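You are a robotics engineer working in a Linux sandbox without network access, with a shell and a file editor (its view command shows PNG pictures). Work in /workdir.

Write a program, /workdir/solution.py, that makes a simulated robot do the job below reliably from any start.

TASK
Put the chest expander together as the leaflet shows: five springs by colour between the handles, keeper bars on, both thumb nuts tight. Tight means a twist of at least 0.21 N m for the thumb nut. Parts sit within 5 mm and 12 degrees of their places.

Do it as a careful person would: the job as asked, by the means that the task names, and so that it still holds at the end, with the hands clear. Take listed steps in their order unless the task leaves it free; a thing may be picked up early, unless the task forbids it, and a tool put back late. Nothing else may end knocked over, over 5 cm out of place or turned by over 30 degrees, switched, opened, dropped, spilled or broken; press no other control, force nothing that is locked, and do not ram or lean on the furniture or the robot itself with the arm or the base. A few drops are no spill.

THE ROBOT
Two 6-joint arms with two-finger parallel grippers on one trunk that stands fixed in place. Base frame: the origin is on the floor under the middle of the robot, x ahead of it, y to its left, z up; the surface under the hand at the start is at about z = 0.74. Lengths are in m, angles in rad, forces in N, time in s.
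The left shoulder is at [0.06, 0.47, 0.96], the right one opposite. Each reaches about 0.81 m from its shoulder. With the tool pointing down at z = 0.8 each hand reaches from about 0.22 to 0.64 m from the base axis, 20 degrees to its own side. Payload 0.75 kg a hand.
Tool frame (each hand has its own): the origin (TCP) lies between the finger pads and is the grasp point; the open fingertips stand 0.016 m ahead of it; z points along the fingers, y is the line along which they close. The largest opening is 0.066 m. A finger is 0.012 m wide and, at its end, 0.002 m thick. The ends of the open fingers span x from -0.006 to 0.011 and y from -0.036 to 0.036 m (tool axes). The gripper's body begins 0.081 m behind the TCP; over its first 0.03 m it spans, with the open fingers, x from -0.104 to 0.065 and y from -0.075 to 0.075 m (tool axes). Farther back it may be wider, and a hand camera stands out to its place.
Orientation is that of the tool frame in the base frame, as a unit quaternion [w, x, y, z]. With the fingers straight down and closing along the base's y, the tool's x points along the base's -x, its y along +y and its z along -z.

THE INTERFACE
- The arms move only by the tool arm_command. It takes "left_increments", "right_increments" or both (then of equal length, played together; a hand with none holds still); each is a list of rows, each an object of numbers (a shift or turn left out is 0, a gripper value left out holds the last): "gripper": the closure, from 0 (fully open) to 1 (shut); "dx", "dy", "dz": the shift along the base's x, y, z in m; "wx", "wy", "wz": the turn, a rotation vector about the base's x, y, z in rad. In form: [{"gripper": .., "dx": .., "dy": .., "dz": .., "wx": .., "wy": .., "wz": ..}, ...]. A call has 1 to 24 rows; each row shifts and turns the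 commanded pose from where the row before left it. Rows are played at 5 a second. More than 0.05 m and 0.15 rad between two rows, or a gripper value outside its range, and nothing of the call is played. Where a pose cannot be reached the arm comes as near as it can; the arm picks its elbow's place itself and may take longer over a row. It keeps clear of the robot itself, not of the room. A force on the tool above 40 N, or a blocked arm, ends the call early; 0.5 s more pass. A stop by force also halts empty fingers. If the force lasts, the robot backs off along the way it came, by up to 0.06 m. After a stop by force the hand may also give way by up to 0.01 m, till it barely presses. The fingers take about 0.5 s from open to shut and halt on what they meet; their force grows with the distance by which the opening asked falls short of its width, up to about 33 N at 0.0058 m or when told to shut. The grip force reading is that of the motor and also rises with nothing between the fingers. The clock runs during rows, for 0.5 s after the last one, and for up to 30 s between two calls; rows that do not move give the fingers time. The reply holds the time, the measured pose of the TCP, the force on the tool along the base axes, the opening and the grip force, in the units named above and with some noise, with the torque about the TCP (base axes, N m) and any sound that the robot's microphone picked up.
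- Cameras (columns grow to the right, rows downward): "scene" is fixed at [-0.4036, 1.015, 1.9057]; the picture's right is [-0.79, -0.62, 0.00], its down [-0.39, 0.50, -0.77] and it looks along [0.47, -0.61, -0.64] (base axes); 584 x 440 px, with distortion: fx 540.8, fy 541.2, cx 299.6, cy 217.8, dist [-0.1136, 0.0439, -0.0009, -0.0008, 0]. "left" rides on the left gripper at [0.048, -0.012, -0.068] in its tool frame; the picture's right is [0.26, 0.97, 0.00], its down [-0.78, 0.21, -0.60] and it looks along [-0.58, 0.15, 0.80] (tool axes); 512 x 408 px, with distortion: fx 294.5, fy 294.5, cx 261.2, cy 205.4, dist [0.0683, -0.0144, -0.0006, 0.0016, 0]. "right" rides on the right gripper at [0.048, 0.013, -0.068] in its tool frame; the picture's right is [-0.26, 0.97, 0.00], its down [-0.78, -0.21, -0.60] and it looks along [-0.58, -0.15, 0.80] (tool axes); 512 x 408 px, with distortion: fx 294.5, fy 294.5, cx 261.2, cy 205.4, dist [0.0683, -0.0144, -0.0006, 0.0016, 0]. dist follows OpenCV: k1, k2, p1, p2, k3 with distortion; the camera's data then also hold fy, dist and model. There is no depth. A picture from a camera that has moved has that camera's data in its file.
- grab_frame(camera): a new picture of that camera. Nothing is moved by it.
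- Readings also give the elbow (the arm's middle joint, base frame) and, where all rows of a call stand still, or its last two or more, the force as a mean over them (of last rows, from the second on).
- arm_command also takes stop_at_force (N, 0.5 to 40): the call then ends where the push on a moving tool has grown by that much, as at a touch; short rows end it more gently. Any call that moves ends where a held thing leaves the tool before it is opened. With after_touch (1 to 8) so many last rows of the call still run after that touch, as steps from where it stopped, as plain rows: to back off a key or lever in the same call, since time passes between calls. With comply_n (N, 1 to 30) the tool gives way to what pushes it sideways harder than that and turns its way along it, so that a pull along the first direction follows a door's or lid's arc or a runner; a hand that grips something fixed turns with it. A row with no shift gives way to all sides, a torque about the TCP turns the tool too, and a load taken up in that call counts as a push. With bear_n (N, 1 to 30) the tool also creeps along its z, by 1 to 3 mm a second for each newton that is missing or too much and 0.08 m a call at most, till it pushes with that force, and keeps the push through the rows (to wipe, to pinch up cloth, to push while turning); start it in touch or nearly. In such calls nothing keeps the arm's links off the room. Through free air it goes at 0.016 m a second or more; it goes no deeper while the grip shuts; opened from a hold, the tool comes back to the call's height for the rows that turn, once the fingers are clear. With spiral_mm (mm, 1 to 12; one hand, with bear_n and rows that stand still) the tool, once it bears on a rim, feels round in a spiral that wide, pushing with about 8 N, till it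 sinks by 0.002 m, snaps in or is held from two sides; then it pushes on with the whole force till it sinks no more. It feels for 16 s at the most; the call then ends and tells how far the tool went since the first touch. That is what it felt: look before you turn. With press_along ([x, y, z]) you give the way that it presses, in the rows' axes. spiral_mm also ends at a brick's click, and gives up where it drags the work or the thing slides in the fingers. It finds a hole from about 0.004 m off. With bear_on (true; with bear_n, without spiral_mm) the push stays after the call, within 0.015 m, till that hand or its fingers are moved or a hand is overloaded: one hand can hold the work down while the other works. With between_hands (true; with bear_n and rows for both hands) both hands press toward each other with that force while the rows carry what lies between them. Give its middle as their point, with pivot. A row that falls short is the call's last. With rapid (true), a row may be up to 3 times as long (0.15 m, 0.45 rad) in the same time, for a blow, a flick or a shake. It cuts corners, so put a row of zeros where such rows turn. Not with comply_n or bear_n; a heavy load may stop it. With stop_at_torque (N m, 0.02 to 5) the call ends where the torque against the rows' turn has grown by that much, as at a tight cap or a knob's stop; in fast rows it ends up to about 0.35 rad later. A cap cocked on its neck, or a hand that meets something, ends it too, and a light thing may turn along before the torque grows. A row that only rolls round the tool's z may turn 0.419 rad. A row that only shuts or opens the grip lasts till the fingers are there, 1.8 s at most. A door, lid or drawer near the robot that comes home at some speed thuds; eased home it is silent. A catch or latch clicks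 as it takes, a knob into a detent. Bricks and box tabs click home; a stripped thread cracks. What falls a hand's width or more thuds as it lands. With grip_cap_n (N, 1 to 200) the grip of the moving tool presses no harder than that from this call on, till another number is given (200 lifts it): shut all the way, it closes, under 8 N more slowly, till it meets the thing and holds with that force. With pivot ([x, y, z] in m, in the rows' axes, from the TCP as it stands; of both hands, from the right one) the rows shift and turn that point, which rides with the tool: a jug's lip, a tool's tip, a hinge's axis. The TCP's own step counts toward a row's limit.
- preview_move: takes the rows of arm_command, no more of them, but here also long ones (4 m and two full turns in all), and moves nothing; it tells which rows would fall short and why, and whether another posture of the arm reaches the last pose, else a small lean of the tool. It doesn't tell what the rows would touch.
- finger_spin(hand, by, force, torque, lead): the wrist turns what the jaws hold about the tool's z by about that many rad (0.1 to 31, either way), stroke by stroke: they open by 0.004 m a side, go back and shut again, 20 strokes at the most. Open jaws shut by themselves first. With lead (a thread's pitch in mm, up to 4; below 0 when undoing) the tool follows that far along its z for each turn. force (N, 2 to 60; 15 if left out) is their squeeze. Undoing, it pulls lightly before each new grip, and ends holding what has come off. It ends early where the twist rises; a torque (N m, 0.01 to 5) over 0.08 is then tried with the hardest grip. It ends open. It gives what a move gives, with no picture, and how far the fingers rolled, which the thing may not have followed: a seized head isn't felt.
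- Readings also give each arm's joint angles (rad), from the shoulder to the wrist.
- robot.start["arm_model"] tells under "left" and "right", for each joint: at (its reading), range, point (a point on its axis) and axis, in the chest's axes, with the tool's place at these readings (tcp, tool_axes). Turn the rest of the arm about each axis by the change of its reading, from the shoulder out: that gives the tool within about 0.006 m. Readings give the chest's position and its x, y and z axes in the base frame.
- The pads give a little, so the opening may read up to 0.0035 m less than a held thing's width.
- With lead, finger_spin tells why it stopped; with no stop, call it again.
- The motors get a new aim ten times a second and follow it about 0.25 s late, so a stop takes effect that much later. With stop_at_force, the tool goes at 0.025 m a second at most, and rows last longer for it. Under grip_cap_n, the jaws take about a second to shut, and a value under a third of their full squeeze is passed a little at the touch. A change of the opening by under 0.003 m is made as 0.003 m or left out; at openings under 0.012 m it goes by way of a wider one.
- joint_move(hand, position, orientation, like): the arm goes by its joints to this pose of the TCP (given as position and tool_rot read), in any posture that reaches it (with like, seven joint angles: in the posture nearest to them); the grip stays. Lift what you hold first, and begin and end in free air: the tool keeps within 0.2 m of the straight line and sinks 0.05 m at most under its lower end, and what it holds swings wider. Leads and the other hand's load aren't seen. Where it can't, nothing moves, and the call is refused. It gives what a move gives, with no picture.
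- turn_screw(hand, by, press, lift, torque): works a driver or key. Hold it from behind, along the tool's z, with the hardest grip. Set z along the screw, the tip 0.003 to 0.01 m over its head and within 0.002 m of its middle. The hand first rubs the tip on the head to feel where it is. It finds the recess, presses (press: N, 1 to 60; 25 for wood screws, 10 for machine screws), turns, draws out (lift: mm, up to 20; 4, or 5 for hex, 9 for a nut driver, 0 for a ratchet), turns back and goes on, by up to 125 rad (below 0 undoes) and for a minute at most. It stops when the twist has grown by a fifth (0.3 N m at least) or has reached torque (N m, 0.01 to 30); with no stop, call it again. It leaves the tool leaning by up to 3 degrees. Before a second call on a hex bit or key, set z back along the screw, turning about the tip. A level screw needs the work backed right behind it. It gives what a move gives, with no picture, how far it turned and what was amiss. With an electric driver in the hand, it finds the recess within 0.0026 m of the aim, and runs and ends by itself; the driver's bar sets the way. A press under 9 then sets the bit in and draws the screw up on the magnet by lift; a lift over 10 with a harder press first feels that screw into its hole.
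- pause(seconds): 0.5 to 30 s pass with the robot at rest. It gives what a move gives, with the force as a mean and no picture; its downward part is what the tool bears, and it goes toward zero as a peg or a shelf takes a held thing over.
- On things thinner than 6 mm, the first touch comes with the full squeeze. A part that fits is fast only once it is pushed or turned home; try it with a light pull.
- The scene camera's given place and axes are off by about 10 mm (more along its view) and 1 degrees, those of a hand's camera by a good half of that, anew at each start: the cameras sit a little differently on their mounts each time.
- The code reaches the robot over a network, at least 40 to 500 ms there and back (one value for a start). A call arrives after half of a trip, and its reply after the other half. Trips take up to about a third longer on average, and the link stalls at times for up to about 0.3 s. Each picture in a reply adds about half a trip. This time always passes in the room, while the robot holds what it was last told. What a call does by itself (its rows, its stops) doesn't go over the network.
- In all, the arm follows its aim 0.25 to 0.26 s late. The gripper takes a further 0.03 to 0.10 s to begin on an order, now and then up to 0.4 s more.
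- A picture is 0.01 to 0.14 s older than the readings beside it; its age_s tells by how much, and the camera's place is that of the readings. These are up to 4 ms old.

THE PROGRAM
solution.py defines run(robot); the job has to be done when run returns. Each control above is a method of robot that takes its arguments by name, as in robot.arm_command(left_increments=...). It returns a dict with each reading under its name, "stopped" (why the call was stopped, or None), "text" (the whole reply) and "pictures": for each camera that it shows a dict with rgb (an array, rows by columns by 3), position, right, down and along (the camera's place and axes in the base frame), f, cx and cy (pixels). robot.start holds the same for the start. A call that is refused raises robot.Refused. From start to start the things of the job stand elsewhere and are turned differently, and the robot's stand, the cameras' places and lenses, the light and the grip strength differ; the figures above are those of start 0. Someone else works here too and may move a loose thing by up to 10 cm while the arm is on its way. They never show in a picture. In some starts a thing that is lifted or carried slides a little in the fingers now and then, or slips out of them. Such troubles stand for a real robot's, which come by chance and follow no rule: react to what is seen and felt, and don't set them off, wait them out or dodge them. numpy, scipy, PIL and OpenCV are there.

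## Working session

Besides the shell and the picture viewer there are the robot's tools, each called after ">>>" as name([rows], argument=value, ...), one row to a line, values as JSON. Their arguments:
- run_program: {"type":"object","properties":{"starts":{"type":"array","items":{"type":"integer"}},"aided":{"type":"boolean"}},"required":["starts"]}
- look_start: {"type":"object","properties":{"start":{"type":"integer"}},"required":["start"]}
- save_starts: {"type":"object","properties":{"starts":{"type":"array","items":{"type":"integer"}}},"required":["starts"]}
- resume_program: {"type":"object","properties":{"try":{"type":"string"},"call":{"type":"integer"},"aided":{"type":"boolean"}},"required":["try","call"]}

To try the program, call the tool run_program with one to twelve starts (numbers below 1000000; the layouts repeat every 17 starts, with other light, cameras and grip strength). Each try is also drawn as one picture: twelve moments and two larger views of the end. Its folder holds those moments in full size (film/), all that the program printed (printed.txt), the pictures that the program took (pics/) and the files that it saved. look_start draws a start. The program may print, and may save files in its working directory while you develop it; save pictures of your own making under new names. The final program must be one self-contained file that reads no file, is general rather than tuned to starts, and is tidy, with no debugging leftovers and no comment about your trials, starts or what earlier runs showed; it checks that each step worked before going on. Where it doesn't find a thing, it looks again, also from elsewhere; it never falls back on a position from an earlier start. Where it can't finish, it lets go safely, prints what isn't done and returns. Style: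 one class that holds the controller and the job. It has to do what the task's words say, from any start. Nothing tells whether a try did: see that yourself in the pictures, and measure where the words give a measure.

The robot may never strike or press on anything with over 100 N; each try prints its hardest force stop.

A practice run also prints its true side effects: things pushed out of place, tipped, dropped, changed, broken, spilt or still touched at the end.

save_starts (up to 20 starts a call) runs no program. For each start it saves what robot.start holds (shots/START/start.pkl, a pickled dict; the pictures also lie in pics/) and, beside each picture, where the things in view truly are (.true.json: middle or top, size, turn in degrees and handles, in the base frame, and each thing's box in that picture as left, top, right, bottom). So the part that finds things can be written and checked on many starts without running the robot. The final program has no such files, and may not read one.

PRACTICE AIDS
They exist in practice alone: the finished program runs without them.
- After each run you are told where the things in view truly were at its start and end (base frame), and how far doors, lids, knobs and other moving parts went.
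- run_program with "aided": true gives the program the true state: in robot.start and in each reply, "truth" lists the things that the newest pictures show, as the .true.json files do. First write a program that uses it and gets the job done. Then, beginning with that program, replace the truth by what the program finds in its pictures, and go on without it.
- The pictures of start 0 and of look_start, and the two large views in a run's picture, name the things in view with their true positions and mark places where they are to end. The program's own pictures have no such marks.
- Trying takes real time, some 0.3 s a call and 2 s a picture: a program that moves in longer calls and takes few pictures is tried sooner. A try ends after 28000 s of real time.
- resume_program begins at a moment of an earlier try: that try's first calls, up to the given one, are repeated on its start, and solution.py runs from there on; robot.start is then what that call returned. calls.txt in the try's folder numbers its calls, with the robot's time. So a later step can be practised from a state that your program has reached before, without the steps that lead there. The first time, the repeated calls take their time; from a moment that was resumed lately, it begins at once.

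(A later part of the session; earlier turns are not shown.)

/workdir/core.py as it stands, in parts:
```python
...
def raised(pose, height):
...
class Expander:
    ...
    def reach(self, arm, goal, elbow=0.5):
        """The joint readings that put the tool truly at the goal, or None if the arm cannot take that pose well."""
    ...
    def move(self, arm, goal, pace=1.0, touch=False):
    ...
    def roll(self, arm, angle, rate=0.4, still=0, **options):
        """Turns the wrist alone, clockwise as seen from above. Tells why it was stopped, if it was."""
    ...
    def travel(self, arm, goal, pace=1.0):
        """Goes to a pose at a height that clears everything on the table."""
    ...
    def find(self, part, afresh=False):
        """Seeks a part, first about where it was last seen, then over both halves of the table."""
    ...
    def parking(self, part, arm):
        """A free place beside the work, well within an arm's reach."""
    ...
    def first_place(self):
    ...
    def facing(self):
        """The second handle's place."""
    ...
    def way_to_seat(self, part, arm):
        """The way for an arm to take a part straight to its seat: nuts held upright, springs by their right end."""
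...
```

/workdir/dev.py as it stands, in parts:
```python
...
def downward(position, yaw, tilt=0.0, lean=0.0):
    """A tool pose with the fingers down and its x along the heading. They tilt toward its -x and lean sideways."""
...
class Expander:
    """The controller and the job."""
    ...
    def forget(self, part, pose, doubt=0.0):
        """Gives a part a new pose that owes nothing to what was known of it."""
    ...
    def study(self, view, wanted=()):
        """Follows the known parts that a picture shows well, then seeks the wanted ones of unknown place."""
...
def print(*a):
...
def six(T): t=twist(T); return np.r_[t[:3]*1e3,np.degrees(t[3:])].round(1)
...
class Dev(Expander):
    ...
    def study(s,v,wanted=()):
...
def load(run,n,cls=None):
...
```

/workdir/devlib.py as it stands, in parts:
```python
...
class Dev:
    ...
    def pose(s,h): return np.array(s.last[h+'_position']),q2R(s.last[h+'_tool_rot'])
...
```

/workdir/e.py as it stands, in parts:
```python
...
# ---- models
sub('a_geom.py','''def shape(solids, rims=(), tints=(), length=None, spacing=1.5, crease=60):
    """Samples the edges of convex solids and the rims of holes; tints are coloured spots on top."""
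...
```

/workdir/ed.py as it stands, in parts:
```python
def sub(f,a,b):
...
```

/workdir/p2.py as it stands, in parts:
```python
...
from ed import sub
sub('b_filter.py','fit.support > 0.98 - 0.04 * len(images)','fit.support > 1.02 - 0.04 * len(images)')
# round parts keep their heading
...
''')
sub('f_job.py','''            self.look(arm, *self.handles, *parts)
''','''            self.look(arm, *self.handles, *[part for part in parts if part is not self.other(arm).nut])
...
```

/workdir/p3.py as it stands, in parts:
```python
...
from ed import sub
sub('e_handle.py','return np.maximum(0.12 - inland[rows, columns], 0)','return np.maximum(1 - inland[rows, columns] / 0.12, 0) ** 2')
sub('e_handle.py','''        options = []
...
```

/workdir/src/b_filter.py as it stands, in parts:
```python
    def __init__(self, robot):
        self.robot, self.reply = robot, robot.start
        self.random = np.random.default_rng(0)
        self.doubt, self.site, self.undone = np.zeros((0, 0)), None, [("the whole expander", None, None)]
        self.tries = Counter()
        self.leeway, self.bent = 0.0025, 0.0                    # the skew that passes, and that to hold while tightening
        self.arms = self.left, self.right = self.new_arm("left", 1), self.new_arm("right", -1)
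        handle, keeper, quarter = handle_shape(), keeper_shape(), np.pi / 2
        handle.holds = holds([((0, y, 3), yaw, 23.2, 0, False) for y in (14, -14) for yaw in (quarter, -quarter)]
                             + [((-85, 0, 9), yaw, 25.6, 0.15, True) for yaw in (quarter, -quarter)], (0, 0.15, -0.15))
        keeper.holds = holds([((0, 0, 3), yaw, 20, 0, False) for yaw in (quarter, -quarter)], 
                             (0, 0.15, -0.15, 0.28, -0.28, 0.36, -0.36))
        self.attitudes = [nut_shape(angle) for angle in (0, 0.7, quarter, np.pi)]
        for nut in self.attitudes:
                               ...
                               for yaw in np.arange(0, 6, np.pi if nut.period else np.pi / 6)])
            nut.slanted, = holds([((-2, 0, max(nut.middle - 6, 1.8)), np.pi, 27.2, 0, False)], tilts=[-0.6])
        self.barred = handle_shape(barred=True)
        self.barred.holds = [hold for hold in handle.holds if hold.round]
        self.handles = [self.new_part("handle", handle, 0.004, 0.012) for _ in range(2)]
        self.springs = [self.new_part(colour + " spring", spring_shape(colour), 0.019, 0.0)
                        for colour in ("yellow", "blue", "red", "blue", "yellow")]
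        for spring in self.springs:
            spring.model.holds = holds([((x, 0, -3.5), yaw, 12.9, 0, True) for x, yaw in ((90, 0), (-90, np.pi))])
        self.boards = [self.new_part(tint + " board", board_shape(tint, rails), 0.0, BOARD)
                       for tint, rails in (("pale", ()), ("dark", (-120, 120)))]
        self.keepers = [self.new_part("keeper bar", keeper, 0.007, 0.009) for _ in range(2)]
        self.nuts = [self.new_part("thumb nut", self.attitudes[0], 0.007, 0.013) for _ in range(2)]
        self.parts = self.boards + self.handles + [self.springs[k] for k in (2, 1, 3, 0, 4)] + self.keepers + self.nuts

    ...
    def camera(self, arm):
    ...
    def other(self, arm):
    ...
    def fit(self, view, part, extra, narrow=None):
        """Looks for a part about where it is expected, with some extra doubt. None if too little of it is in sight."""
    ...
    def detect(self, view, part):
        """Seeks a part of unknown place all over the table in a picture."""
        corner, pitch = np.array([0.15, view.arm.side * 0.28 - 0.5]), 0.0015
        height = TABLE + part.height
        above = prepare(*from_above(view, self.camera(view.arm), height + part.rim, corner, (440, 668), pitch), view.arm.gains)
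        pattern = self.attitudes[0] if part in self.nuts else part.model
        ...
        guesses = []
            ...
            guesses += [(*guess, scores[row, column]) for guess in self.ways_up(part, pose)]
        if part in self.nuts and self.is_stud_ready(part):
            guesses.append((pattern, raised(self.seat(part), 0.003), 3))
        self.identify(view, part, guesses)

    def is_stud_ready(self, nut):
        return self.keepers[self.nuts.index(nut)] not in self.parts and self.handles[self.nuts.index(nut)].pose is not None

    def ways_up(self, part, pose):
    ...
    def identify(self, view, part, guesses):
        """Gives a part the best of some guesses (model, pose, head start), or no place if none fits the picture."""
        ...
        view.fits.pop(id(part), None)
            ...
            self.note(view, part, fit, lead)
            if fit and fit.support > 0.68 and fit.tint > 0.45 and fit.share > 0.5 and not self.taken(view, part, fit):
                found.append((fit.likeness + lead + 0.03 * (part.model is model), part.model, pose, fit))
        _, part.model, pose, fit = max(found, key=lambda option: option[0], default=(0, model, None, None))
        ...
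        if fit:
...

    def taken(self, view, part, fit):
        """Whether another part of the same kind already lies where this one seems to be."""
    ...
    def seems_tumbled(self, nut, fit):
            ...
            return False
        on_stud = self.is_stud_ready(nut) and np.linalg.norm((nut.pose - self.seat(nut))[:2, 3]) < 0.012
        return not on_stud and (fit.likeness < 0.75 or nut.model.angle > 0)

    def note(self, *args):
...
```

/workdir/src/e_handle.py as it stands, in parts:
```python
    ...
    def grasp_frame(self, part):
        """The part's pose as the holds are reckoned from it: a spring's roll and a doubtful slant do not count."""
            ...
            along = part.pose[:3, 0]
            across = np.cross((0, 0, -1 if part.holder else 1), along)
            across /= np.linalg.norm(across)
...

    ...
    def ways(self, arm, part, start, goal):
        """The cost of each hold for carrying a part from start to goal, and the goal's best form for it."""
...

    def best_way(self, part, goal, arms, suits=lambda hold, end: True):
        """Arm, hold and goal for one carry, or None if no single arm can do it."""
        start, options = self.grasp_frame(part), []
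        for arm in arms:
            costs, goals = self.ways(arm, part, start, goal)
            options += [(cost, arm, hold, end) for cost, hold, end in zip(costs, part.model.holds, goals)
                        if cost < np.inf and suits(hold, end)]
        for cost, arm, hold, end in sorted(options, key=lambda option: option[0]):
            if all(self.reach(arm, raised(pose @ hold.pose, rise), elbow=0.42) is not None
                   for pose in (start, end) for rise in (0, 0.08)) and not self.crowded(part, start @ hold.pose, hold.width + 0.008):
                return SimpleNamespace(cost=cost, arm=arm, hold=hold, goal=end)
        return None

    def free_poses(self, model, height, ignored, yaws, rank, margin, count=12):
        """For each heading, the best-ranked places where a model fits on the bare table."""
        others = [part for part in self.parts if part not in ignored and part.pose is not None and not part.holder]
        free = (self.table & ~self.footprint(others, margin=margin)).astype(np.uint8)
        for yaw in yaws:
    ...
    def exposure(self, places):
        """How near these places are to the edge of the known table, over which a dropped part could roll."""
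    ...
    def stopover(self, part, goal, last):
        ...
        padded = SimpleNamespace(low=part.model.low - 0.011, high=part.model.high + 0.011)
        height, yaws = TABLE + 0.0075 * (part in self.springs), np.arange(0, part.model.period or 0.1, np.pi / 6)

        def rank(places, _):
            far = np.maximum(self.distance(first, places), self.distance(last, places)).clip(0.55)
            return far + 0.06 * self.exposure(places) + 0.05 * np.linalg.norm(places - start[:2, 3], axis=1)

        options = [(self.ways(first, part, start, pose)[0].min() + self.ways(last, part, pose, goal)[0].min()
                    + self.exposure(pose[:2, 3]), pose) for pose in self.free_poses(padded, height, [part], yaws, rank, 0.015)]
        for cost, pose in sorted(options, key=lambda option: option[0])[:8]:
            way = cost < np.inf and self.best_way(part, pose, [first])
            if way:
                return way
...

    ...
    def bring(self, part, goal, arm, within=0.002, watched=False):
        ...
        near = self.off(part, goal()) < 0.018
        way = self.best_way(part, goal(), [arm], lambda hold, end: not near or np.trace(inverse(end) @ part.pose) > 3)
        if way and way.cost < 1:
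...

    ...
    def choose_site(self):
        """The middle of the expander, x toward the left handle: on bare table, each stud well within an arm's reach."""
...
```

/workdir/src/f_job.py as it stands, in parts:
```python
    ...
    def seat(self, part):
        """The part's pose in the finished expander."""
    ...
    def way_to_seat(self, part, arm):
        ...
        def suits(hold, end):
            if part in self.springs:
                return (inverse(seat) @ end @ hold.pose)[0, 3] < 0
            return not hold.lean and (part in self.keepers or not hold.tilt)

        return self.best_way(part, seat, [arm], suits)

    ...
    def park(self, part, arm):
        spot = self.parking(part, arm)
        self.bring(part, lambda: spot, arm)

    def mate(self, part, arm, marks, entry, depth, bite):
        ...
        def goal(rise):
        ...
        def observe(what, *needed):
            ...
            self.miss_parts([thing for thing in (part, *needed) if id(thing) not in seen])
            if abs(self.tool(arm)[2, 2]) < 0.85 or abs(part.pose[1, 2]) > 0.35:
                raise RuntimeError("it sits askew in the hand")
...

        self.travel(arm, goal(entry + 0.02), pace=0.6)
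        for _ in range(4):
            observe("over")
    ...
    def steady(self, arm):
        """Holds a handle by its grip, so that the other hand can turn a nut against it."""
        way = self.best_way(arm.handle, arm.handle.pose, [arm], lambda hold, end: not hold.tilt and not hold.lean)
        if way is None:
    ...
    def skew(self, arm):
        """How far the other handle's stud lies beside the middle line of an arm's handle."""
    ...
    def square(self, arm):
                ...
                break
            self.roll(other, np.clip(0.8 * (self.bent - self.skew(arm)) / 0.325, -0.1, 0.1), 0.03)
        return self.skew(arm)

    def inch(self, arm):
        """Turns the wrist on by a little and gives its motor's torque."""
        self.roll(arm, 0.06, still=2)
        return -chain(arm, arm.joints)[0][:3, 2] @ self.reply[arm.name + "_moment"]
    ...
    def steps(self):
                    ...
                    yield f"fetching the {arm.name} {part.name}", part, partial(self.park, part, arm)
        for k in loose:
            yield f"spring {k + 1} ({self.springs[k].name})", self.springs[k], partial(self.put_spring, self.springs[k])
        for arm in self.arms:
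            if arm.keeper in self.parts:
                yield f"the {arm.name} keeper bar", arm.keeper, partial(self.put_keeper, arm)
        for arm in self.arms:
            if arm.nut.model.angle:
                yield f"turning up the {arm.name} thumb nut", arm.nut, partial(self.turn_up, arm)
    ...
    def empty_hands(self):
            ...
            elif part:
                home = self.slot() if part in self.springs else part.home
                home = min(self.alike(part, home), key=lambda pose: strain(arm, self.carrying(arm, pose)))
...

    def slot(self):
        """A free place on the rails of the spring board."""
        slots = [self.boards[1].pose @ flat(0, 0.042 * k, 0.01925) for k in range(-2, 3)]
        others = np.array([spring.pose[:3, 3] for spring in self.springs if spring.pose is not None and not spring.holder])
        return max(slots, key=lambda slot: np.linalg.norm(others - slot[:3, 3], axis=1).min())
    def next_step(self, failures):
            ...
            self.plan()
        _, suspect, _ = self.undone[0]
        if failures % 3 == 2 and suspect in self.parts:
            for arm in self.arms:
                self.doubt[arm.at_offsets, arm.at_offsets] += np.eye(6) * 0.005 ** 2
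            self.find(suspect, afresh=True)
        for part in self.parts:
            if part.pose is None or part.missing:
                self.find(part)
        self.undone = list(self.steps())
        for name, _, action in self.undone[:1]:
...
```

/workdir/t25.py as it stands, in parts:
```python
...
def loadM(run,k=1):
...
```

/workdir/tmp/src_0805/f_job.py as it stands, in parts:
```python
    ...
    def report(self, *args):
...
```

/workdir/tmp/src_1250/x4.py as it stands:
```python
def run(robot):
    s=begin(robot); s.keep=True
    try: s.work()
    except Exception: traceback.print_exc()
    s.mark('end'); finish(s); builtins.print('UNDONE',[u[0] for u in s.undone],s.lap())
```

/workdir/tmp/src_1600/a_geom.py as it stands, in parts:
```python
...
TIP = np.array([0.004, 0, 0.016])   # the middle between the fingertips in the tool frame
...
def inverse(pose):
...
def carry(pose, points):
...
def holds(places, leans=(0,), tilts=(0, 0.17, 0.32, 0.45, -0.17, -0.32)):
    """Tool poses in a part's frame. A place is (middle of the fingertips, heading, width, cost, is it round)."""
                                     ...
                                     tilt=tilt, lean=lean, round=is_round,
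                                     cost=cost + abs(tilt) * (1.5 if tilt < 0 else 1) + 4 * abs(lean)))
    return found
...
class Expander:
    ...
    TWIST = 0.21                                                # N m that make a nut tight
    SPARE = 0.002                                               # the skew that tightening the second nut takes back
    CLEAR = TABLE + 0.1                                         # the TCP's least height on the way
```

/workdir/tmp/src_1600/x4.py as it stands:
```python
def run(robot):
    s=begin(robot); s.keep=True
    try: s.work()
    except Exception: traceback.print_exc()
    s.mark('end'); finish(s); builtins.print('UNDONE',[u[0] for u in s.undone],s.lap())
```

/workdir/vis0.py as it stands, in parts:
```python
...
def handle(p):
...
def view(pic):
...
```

View /workdir/tmp/m.png

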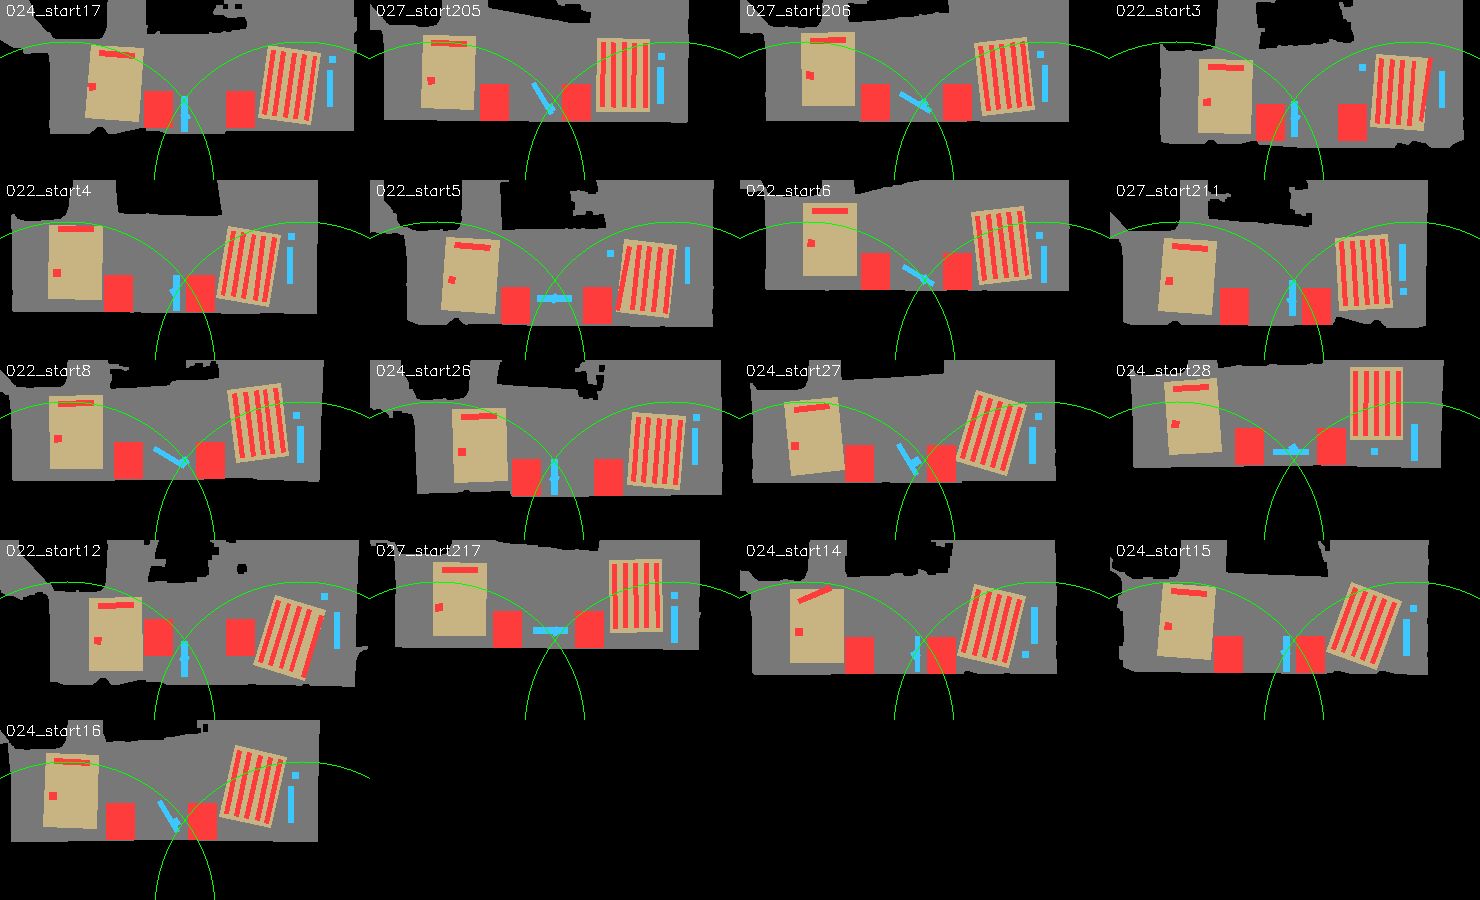

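```bash
cd /workdir; cat > p4.py <<'E'
import sys; sys.path.insert(0,'/workdir')
from ed import sub
sub('e_handle.py','''np.arange(0, part.model.period or 0.1, np.pi / 6)

        def rank(places, _):''','''np.arange(0, part.model.period or 0.1, np.pi / 6)
        risk = 1.0 if part.kind in ("nut", "spring") else 0.3

        def rank(places, _):''')
sub('e_handle.py','far + 0.06 * self.exposure(places)','far + 0.06 * risk * self.exposure(places)')
sub('e_handle.py','+ self.exposure(pose[:2, 3]), pose)','+ risk * self.exposure(pose[:2, 3]), pose)')
sub('e_handle.py','across = np.cross((0, 0, -1 if part.holder else 1), along)','across = np.cross(part.holder.hold.pose[2, :3] if part.holder else (0, 0, 1), along)')
sub('e_handle.py','''        """Arm, hold and goal for one carry, or None if no single arm can do it."""
        start, options = self.grasp_frame(part), []
''','''        """Arm, hold and goal for one carry, or None if no single arm can do it. A crowded hold is the last choice."""
        start, options, last = self.grasp_frame(part), [], None
''')
sub('e_handle.py','''                   for pose in (start, end) for rise in (0, 0.08)) and not self.crowded(part, start @ hold.pose, hold.width + 0.008):
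                return SimpleNamespace(cost=cost, arm=arm, hold=hold, goal=end)
        return None
''','''                   for pose in (start, end) for rise in (0, 0.08)):
                way = SimpleNamespace(cost=cost, arm=arm, hold=hold, goal=end,
                                      crowded=self.crowded(part, start @ hold.pose, hold.width + 0.008))
                if not way.crowded:
                    return way
                last = last or way
        return last
''')
sub('b_filter.py','''spring.model.holds = holds([((x, 0, -3.5), yaw, 12.9, 0, True) for x, yaw in ((90, 0), (-90, np.pi))])''',
'''spring.model.holds = holds([((end * x, 0, -3.5), (1 - end) * quarter, 12.9, cost, True)
                                        for x, cost in ((90, 0), (50, 0.4)) for end in (1, -1)],
                                       (0, 0.12, -0.12, 0.24, -0.24), (0, 0.17, 0.32, -0.17))''')
sub('a_geom.py','(1.5 if tilt < 0 else 1) + 4 * abs(lean)','(1.5 if tilt < 0 else 1) + (2 if is_round else 4) * abs(lean)')
E
python3 p4.py; python3 build.py; cat > t39.py <<'E'
from t25 import *
last=None
for run in sorted(glob.glob('runs/02[247]_start*'),key=lambda r:int(r.split('start')[1])%17):
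    k=int(run.split('start')[1])%17
    if k==last: continue
    s=loadM(run)
    if not s: continue
    last=k; s.site=s.choose_site()
    s.handles[0].pose=s.first_place(); s.handles[1].pose=s.facing(); o=[]
    for p in s.springs:
        w=s.way_to_seat(p,s.right); o.append(w and (round(float(w.cost),2),w.hold.tilt,w.hold.lean,int(abs(carry(w.hold.pose,TIP)[0])*1e3+.5),int(w.crowded)))
    builtins.print(k,*o)
E
time python3 t39.py
```

```text
0 (0.01, 0, 0, 90, 0) (0.01, 0, 0, 90, 0) (0.01, 0, 0, 90, 0) (0.02, 0, 0, 90, 0) (0.02, 0, 0, 90, 0)
1 (0.01, 0, 0, 90, 0) (0.1, 0, 0, 90, 0) (0.18, 0.17, 0, 90, 0) (0.33, 0.17, 0, 90, 0) (0.45, 0.32, 0, 90, 0)
2 (0.01, 0, 0, 90, 0) (0.01, 0, 0, 90, 0) (0.01, 0, 0, 90, 0) (0.08, 0, 0, 90, 0) (0.2, 0.17, 0, 90, 0)
3 (0.01, 0, 0, 90, 0) (0.01, 0, 0, 90, 0) (0.01, 0, 0, 90, 0) (0.02, 0, 0, 90, 0) (0.01, 0, 0, 90, 0)
4 (0.02, 0, 0, 90, 0) (0.04, 0, 0, 90, 0) (0.15, 0, 0, 90, 0) (0.21, 0.17, 0, 90, 0) (0.35, 0.17, 0, 90, 0)
5 (0.01, 0, 0, 90, 0) (0.09, 0, 0, 90, 0) (0.14, 0, 0, 90, 0) (0.02, 0, 0, 90, 0) (0.02, 0, 0, 90, 0)
6 (0.01, 0, 0, 90, 0) (0.01, 0, 0, 90, 0) (0.15, 0, 0, 90, 0) (0.28, 0.17, 0, 90, 0) (0.44, 0.32, 0, 90, 0)
7 (0.01, 0, 0, 90, 0) (0.01, 0, 0, 90, 0) (0.01, 0, 0, 90, 0) (0.01, 0, 0, 90, 0) (0.01, 0, 0, 90, 0)
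8 (0.01, 0, 0, 90, 0) (0.01, 0, 0, 90, 0) (0.13, 0, 0, 90, 0) (0.23, 0.17, 0, 90, 0) (0.36, 0.32, 0, 90, 0)
9 (0.01, 0, 0, 90, 0) (0.01, 0, 0, 90, 0) (0.01, 0, 0, 90, 0) (0.02, 0, 0, 90, 0) (0.02, 0, 0, 90, 0)
10 (0.08, 0, 0, 90, 0) (0.2, 0, 0, 90, 0) (0.26, 0.17, 0, 90, 0) (0.36, 0.32, 0, 90, 0) (0.51, 0.32, 0, 90, 0)
11 (0.01, 0, 0, 90, 0) (0.02, 0, 0, 90, 0) (0.17, 0, 0, 90, 0) (0.32, 0.17, 0, 90, 0) (0.49, 0.32, 0, 90, 0)
12 (0.04, 0, 0, 90, 0) (0.02, 0, 0, 90, 0) (0.25, 0, 0, 90, 0) (0.14, 0, 0, 90, 0) (0.03, 0, 0, 90, 0)
13 (0.01, 0, 0, 90, 0) (0.01, 0, 0, 90, 0) (0.12, 0, 0, 90, 0) (0.26, 0.17, 0, 90, 0) (0.42, 0.32, 0, 90, 0)
14 (0.02, 0, 0, 90, 0) (0.02, 0, 0, 90, 0) (0.07, 0, 0, 90, 0) (0.2, 0.17, 0, 90, 0) (0.27, 0.17, 0, 90, 0)
15 (0.02, 0, 0, 90, 0) (0.04, 0, 0, 90, 0) (0.15, 0, 0, 90, 0) (0.21, 0.17, 0, 90, 0) (0.35, 0.17, 0, 90, 0)
16 (0.08, 0, 0, 90, 0) (0.19, 0.17, 0, 90, 0) (0.26, 0.17, 0, 90, 0) (0.37, 0.32, 0, 90, 0) (0.52, 0.32, 0, 90, 0)
real	0m44.903s
user	0m44.913s
sys	0m0.066s
```

```bash
cd /workdir; cat > p5.py <<'E'
import sys; sys.path.insert(0,'/workdir')
from ed import sub
sub('a_geom.py','(2 if is_round else 4) * abs(lean)','4 * abs(lean)')
sub('f_job.py','return (inverse(seat) @ end @ hold.pose)[0, 3] < 0','return (inverse(seat) @ end @ hold.pose)[0, 3] < -0.07')
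sub('f_job.py','''        spot = self.parking(part, arm)
        self.bring''','''        spot = self.slot(part) if part in self.springs else self.parking(part, arm)
        self.bring''')
sub('f_job.py','''abs(part.pose[1, 2]) > 0.35:''','''abs(part.pose[1, 2] - arm.hold.pose[2, 1]) > 0.35:''')
sub('f_job.py','''        self.travel(arm, goal(entry + 0.02), pace=0.6)
''','''        self.travel(arm, goal(0.075), pace=0.6)
        observe("high")
        self.move(arm, goal(entry + 0.02), pace=0.6)
''')
sub('f_job.py','''        for k in loose:
            yield f"spring {k + 1} ({self.springs[k].name})", self.springs[k], partial(self.put_spring, self.springs[k])
''','''        for k in loose:
            spring, name = self.springs[k], f"spring {k + 1} ({self.springs[k].name})"
            way = k != loose[0] or self.way_to_seat(spring, self.right)
            if not way or k == loose[0] and way.crowded and self.tries["fetching " + name] < 2:
                yield "fetching " + name, spring, partial(self.park, spring, self.right)
            yield name, spring, partial(self.put_spring, spring)
''')
sub('f_job.py','home = self.slot() if part','home = self.slot(part) if part')
sub('f_job.py','''    def slot(self):
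        """A free place on the rails of the spring board."""''','''    def slot(self, spring):
        """A free place for a spring on the rails of its board."""''')
sub('f_job.py','''[spring.pose[:3, 3] for spring in self.springs if spring.pose is not None and not spring.holder])''',
 '''[other.pose[:3, 3] for other in self.springs if other is not spring and other.pose is not None])''')
sub('f_job.py','''            self.roll(other, np.clip(0.8 * (self.bent - self.skew(arm)) / 0.325, -0.1, 0.1), 0.03)
''','''            self.roll(other, np.clip(0.8 * (self.bent - self.skew(arm)) / 0.325, -0.1, 0.1), 0.03)
        torque = self.reply[other.name + "_moment"][2]
        if not other.tight and torque > -0.1:
            self.roll(other, -(min(torque, 0.35) + 0.15) / self.STIFFNESS)       # it leans against the coming twist
            self.report("leans", arm.nut, torque, self.reply[other.name + "_moment"][2])
''')
sub('a_geom.py','''    SPARE = 0.002                                               # the skew that tightening the second nut takes back
''','''    STIFFNESS = 25.0                                            # of the wrist's roll, in N m for a radian
    SPARE = 0.0007                                              # the skew that tightening the second nut takes back
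''')
sub('b_filter.py','self.leeway, self.bent = 0.0025, 0.0 ','self.leeway, self.bent = 0.003, -0.002')
E
python3 p5.py; python3 build.py; grep -n "leeway" src/*.py
```

```text
src/b_filter.py:6:        self.leeway, self.bent = 0.003, -0.002                   # the skew that passes, and that to hold while tightening
src/f_job.py:378:        if not self.other(arm).tight and abs(error) > self.leeway:
src/f_job.py:379:            self.bent, self.leeway = np.clip(0.7 * (reached - error), -0.006, 0.006), self.leeway * 1.2
```

```bash
cd /workdir; cat > p6.py <<'E'
import sys; sys.path.insert(0,'/workdir')
from ed import sub
sub('e_handle.py','''    def best_way(self, part, goal, arms, suits=lambda hold, end: True):
        """Arm, hold and goal for one carry, or None if no single arm can do it. A crowded hold is the last choice."""
        start, options, last = self.grasp_frame(part), [], None
        for arm in arms:
            costs, goals = self.ways(arm, part, start, goal)
            options += [(cost, arm, hold, end) for cost, hold, end in zip(costs, part.model.holds, goals)
                        if cost < np.inf and suits(hold, end)]
        for cost, arm, hold, end in sorted(options, key=lambda option: option[0]):
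            if all(self.reach(arm, raised(pose @ hold.pose, rise), elbow=0.42) is not None
                   for pose in (start, end) for rise in (0, 0.08)):
                way = SimpleNamespace(cost=cost, arm=arm, hold=hold, goal=end,
                                      crowded=self.crowded(part, start @ hold.pose, hold.width + 0.008))
                if not way.crowded:
                    return way
                last = last or way
        return last
''','''    def best_way(self, part, goal, arm, suits=lambda hold, end: True, wary=True):
        """Hold and goal for one carry, or None if the arm cannot do it. Unless wary, it may brush a neighbour."""
        start = self.grasp_frame(part)
        costs, goals = self.ways(arm, part, start, goal)
        for cost, hold, end in sorted(zip(costs, part.model.holds, goals), key=lambda option: option[0]):
            poses = [raised(pose @ hold.pose, rise) for pose in (start, end) for rise in (0, 0.08)]
            if (cost < np.inf and suits(hold, end) and all(self.reach(arm, pose, 0.42) is not None for pose in poses)
                    and not (wary and self.crowded(part, poses[0], hold.width + 0.008))):
                return SimpleNamespace(cost=cost, arm=arm, hold=hold, goal=end)
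        return None
''')
sub('e_handle.py','''        for cost, pose in sorted(options, key=lambda option: option[0])[:8]:
            way = cost < np.inf and self.best_way(part, pose, [first])
''','''        for wary, (cost, pose) in itertools.product((True, False), sorted(options, key=lambda option: option[0])[:8]):
            way = cost < np.inf and self.best_way(part, pose, first, wary=wary)
''')
sub('e_handle.py','self.best_way(part, goal(), [arm], lambda','self.best_way(part, goal(), arm, lambda')
sub('f_job.py','self.best_way(part, seat, [arm], suits)','self.best_way(part, seat, arm, suits)')
sub('f_job.py','self.best_way(arm.handle, arm.handle.pose, [arm], lambda','self.best_way(arm.handle, arm.handle.pose, arm, lambda')
sub('f_job.py','''        for k in loose:
            spring, name = self.springs[k], f"spring {k + 1} ({self.springs[k].name})"
            way = k != loose[0] or self.way_to_seat(spring, self.right)
            if not way or k == loose[0] and way.crowded and self.tries["fetching " + name] < 2:
                yield "fetching " + name, spring, partial(self.park, spring, self.right)
            yield name, spring, partial(self.put_spring, spring)
''','''        for k in loose:
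            spring, name = self.springs[k], f"spring {k + 1} ({self.springs[k].name})"
            if k == loose[0] and not self.way_to_seat(spring, self.right):
                yield "fetching " + name, spring, partial(self.park, spring, self.right)
            yield name, spring, partial(self.put_spring, spring)
''')
sub('f_job.py','''            self.bent, self.leeway = np.clip(0.7 * (reached - error), -0.006, 0.006), self.leeway * 1.2
''','''            self.bent, self.leeway = np.clip((self.bent + reached - error) / 2, -0.007, 0.005), self.leeway * 1.15
''')
# nuts at their studs
sub('b_filter.py','''        if part in self.nuts and self.is_stud_ready(part):
            guesses.append((pattern, raised(self.seat(part), 0.003), 3))
        self.identify(view, part, guesses)

    def is_stud_ready(self, nut):
        return self.keepers[self.nuts.index(nut)] not in self.parts and self.handles[self.nuts.index(nut)].pose is not None
''','''        if self.stud_awaits(part):
            guesses.append((pattern, raised(self.seat(part), 0.003), 3))
        self.identify(view, part, guesses)

    def stud_awaits(self, part):
        """Whether this is a nut whose keeper bar is on."""
        return part in self.nuts and self.keepers[self.nuts.index(part)] not in self.parts

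    def is_over_stud(self, part, pose):
        return self.stud_awaits(part) and np.linalg.norm((pose - self.seat(part))[:2, 3]) < 0.012
''')
sub('b_filter.py','''        on_stud = self.is_stud_ready(nut) and np.linalg.norm((nut.pose - self.seat(nut))[:2, 3]) < 0.012
        return not on_stud and (fit.likeness < 0.75 or nut.model.angle > 0)
''','''        return (fit.likeness < 0.75 or nut.model.angle > 0) and not self.is_over_stud(nut, nut.pose)
''')
sub('b_filter.py','''            if fit and fit.support > 0.68 and fit.tint > 0.45 and fit.share > 0.5 and not self.taken(view, part, fit):
''','''            if (fit and fit.support > 0.68 and fit.tint > 0.45 and fit.share > 0.5 and not self.taken(view, part, fit)
                    and not (part.model.angle and self.is_over_stud(part, self.camera(view.arm) @ fit.pose))):
''')
E
python3 p6.py; python3 build.py; grep -n "best_way" src/[a-f]*.py | cut -c1-170; grep -n "def find" -A22 src/d_survey.py | head -5
```

```text
src/e_handle.py:44:    def best_way(self, part, goal, arm, suits=lambda hold, end: True, wary=True):
src/e_handle.py:92:            way = cost < np.inf and self.best_way(part, pose, first, wary=wary)
src/e_handle.py:194:        way = self.best_way(part, goal(), arm, lambda hold, end: not near or np.trace(inverse(end) @ part.pose) > 3)
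src/f_job.py:96:        return self.best_way(part, seat, arm, suits)
src/f_job.py:212:        way = self.best_way(arm.handle, arm.handle.pose, arm, lambda hold, end: not hold.tilt and not hold.lean)
50:    def find(self, part, afresh=False):
51-        """Seeks a part, first about where it was last seen, then over both halves of the table."""
52-        spots = [] if part.pose is None else [np.r_[part.pose[:2, 3], TABLE]] * 2
53-        if afresh:
54-            self.forget(part, None)
```

```bash
cd /workdir; cat > p7.py <<'E'
import sys; sys.path.insert(0,'/workdir')
from ed import sub
sub('f_job.py','''        _, suspect, _ = self.undone[0]
        if failures % 3 == 2 and suspect in self.parts:
            for arm in self.arms:
                self.doubt[arm.at_offsets, arm.at_offsets] += np.eye(6) * 0.005 ** 2
            self.find(suspect, afresh=True)
        for part in self.parts:
            if part.pose is None or part.missing:
                self.find(part)
''','''        suspect = self.undone[0][1] if failures % 3 == 2 else None
        for arm in self.arms if suspect else ():
            self.doubt[arm.at_offsets, arm.at_offsets] += np.eye(6) * 0.005 ** 2
        for part in self.parts:
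            if part.pose is None or part.missing or part is suspect:
                self.find(part, afresh=part is suspect)
''')
E
python3 p7.py; python3 build.py; grep -n -B4 "Next: turning" runs/027_start210/log.txt | head -20 | cut -c1-150; grep -n "th[0-9]*/n" runs/027_start2{05,09,10,11,16}/log.txt | cut -c1-150 | grep -v "L[0-9][0-9] "
```

```text
540-Trouble: the fingers do not get to it
541-MARK 1381 1381 t 1960.6
542-STEP t 1961 wall 3127
543-   L1392 r ok da97/0/2 ha85/0/5 *th79/n/0
544:Next: turning up the right thumb nut
545-   L1395 r ok ha82/0/1 *th88/2/2
546-Trouble: it has been moved
547-MARK 1395 1395 t 1987.1
548-STEP t 1987 wall 3147
549:Next: turning up the right thumb nut
550-   L1398 r ok ha78/0/2 *th97/2/2
551-Trouble: it has been moved
552-MARK 1398 1398 t 1990.6
553-STEP t 1991 wall 3149
554:Next: turning up the right thumb nut
runs/027_start205/log.txt:121:   L312 l ok ha90/0/2 *th95/n/0
runs/027_start205/log.txt:444:   L1070 l ok pa100/0/1 ha73/0/1 *th88/n/0
runs/027_start209/log.txt:395:   L967 l ok pa100/0/1 ha84/0/2 *th86/n/0
runs/027_start210/log.txt:403:   L979 l ok pa100/0/0 ha74/0/1 *th84/n/0
runs/027_start210/log.txt:543:   L1392 r ok da97/0/2 ha85/0/5 *th79/n/0
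runs/027_start211/log.txt:370:   L940 l ok pa99/0/1 ha87/0/2 *th87/n/0
runs/027_start216/log.txt:72:   L185 l ok pa100/0/2 *th98/n/0
```

```bash
cd /workdir; cat > t40.py <<'E'
from dev import *
import dev
dev.print=lambda *a: None
for run,n,k in ((210,1392,1),(205,1070,0),(209,967,0),(210,979,0),(211,940,0)):
    s,v=load(f'runs/027_start{run}',n); nut=s.nuts[k]; s.forget(nut,None)
    s.note=lambda view,part,fit,lead: builtins.print('    ',round(part.model.angle,1),round(float(lead),2),fit and np.round([fit.support,fit.likeness,fit.tint,fit.share],2)) if lead>2 or part.model.angle in(0,np.pi) else 0
    Expander.study(s,v,[nut]); builtins.print(run,n,nut.model.angle,nut.pose is not None and six(inverse(s.seat(nut))@nut.pose))
s=Dev(SimpleNamespace(start=pickle.load(open('runs/027_start205/start.pkl','rb'))))
for arm in s.arms:
    builtins.print([s.reach(arm,downward((0.36, arm.side * y, 1.05), np.pi + arm.side * swing)) is not None for swing, y in ((0, 0.35), (0.8, 0.35), (-0.8, 0.3), (0, 0.15), (0.8, 0.45), (-0.4, 0.5), (1.4, 0.25))])
E
OMP_NUM_THREADS=1 python3 t40.py; OMP_NUM_THREADS=1 python3 t39.py | tail -7;  python3 build.py z_dev.py x4.py
```

```text
     0 0.97 None
     3.1 0.97 None
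     0 3.0 [0.91 0.91 0.83 0.77]
210 1392 0 [-0.9 -1.9  1.7  0.3 -0.  -0. ]
     0 1.0 [0.88 0.88 0.96 0.77]
     3.1 1.0 [0.53 0.53 0.95 0.87]
     0 0.74 [0.32 0.23 0.8  0.77]
     3.1 0.74 [0.25 0.2  0.71 1.  ]
     0 0.73 [0.21 0.14 0.8  0.77]
     3.1 0.73 [0.22 0.16 0.62 1.  ]
     0 0.72 [0.22 0.17 0.79 0.78]
     3.1 0.72 [0.22 0.18 0.69 1.  ]
     0 3.0 [0.88 0.88 0.96 0.77]
205 1070 0 [ 0.2  0.3 -0.9 -0.  -0.7  0. ]
     0 1.0 [0.86 0.86 0.99 0.74]
     3.1 1.0 [0.59 0.59 0.99 0.87]
     0 0.77 [0.3  0.2  0.85 0.77]
     3.1 0.77 [0.26 0.25 0.72 1.  ]
     0 0.72 [0.31 0.31 0.67 0.78]
     3.1 0.72 [0.28 0.28 0.66 1.  ]
     0 0.71 [0.19 0.18 0.67 0.77]
     3.1 0.71 [0.21 0.21 0.66 1.  ]
     0 3.0 [0.84 0.83 0.99 0.77]
209 967 0 [ 0.4 -0.8  0.8 -0.7 -0.3  0. ]
     0 1.02 [0.84 0.83 0.98 0.77]
     3.1 1.02 [0.67 0.67 0.98 0.86]
     0 0.74 [0.26 0.24 0.8  0.77]
     3.1 0.74 [0.22 0.16 0.71 1.  ]
     0 0.72 [0.13 0.09 0.79 0.69]
     3.1 0.72 [0.17 0.1  0.68 1.  ]
     0 0.71 [0.25 0.19 0.63 0.77]
     3.1 0.71 [0.22 0.22 0.61 1.  ]
     0 3.0 [0.83 0.82 0.98 0.77]
210 979 0 [ 0.2  0.1 -0.  -0.3 -0.5  0. ]
     0 0.99 [0.87 0.85 0.94 0.77]
     3.1 0.99 [0.52 0.5  0.94 0.85]
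     0 0.73 [0.37 0.26 0.75 0.61]
     3.1 0.73 [0.36 0.36 0.75 0.85]
     0 0.73 [0.32 0.3  0.77 0.77]
     3.1 0.73 [0.28 0.19 0.75 1.  ]
     0 0.72 [0.32 0.32 0.76 0.78]
     3.1 0.72 [0.26 0.22 0.69 1.  ]
     0 3.0 [0.86 0.85 0.94 0.76]
211 940 0 [ 0.5 -0.6  1.3 -0.4 -0.5  0. ]
[True, True, True, True, True, True, True]
[True, True, True, True, True, True, True]
Traceback (most recent call last):
  File "/workdir/t39.py", line 11, in <module>
    w=s.way_to_seat(p,s.right); o.append(w and (round(float(w.cost),2),w.hold.tilt,w.hold.lean,int(abs(carry(w.hold.pose,TIP)[0])*1e3+.5),int(w.crowded)))
                                                                                                                                              ^^^^^^^^^
AttributeError: 'types.SimpleNamespace' object has no attribute 'crowded'
```

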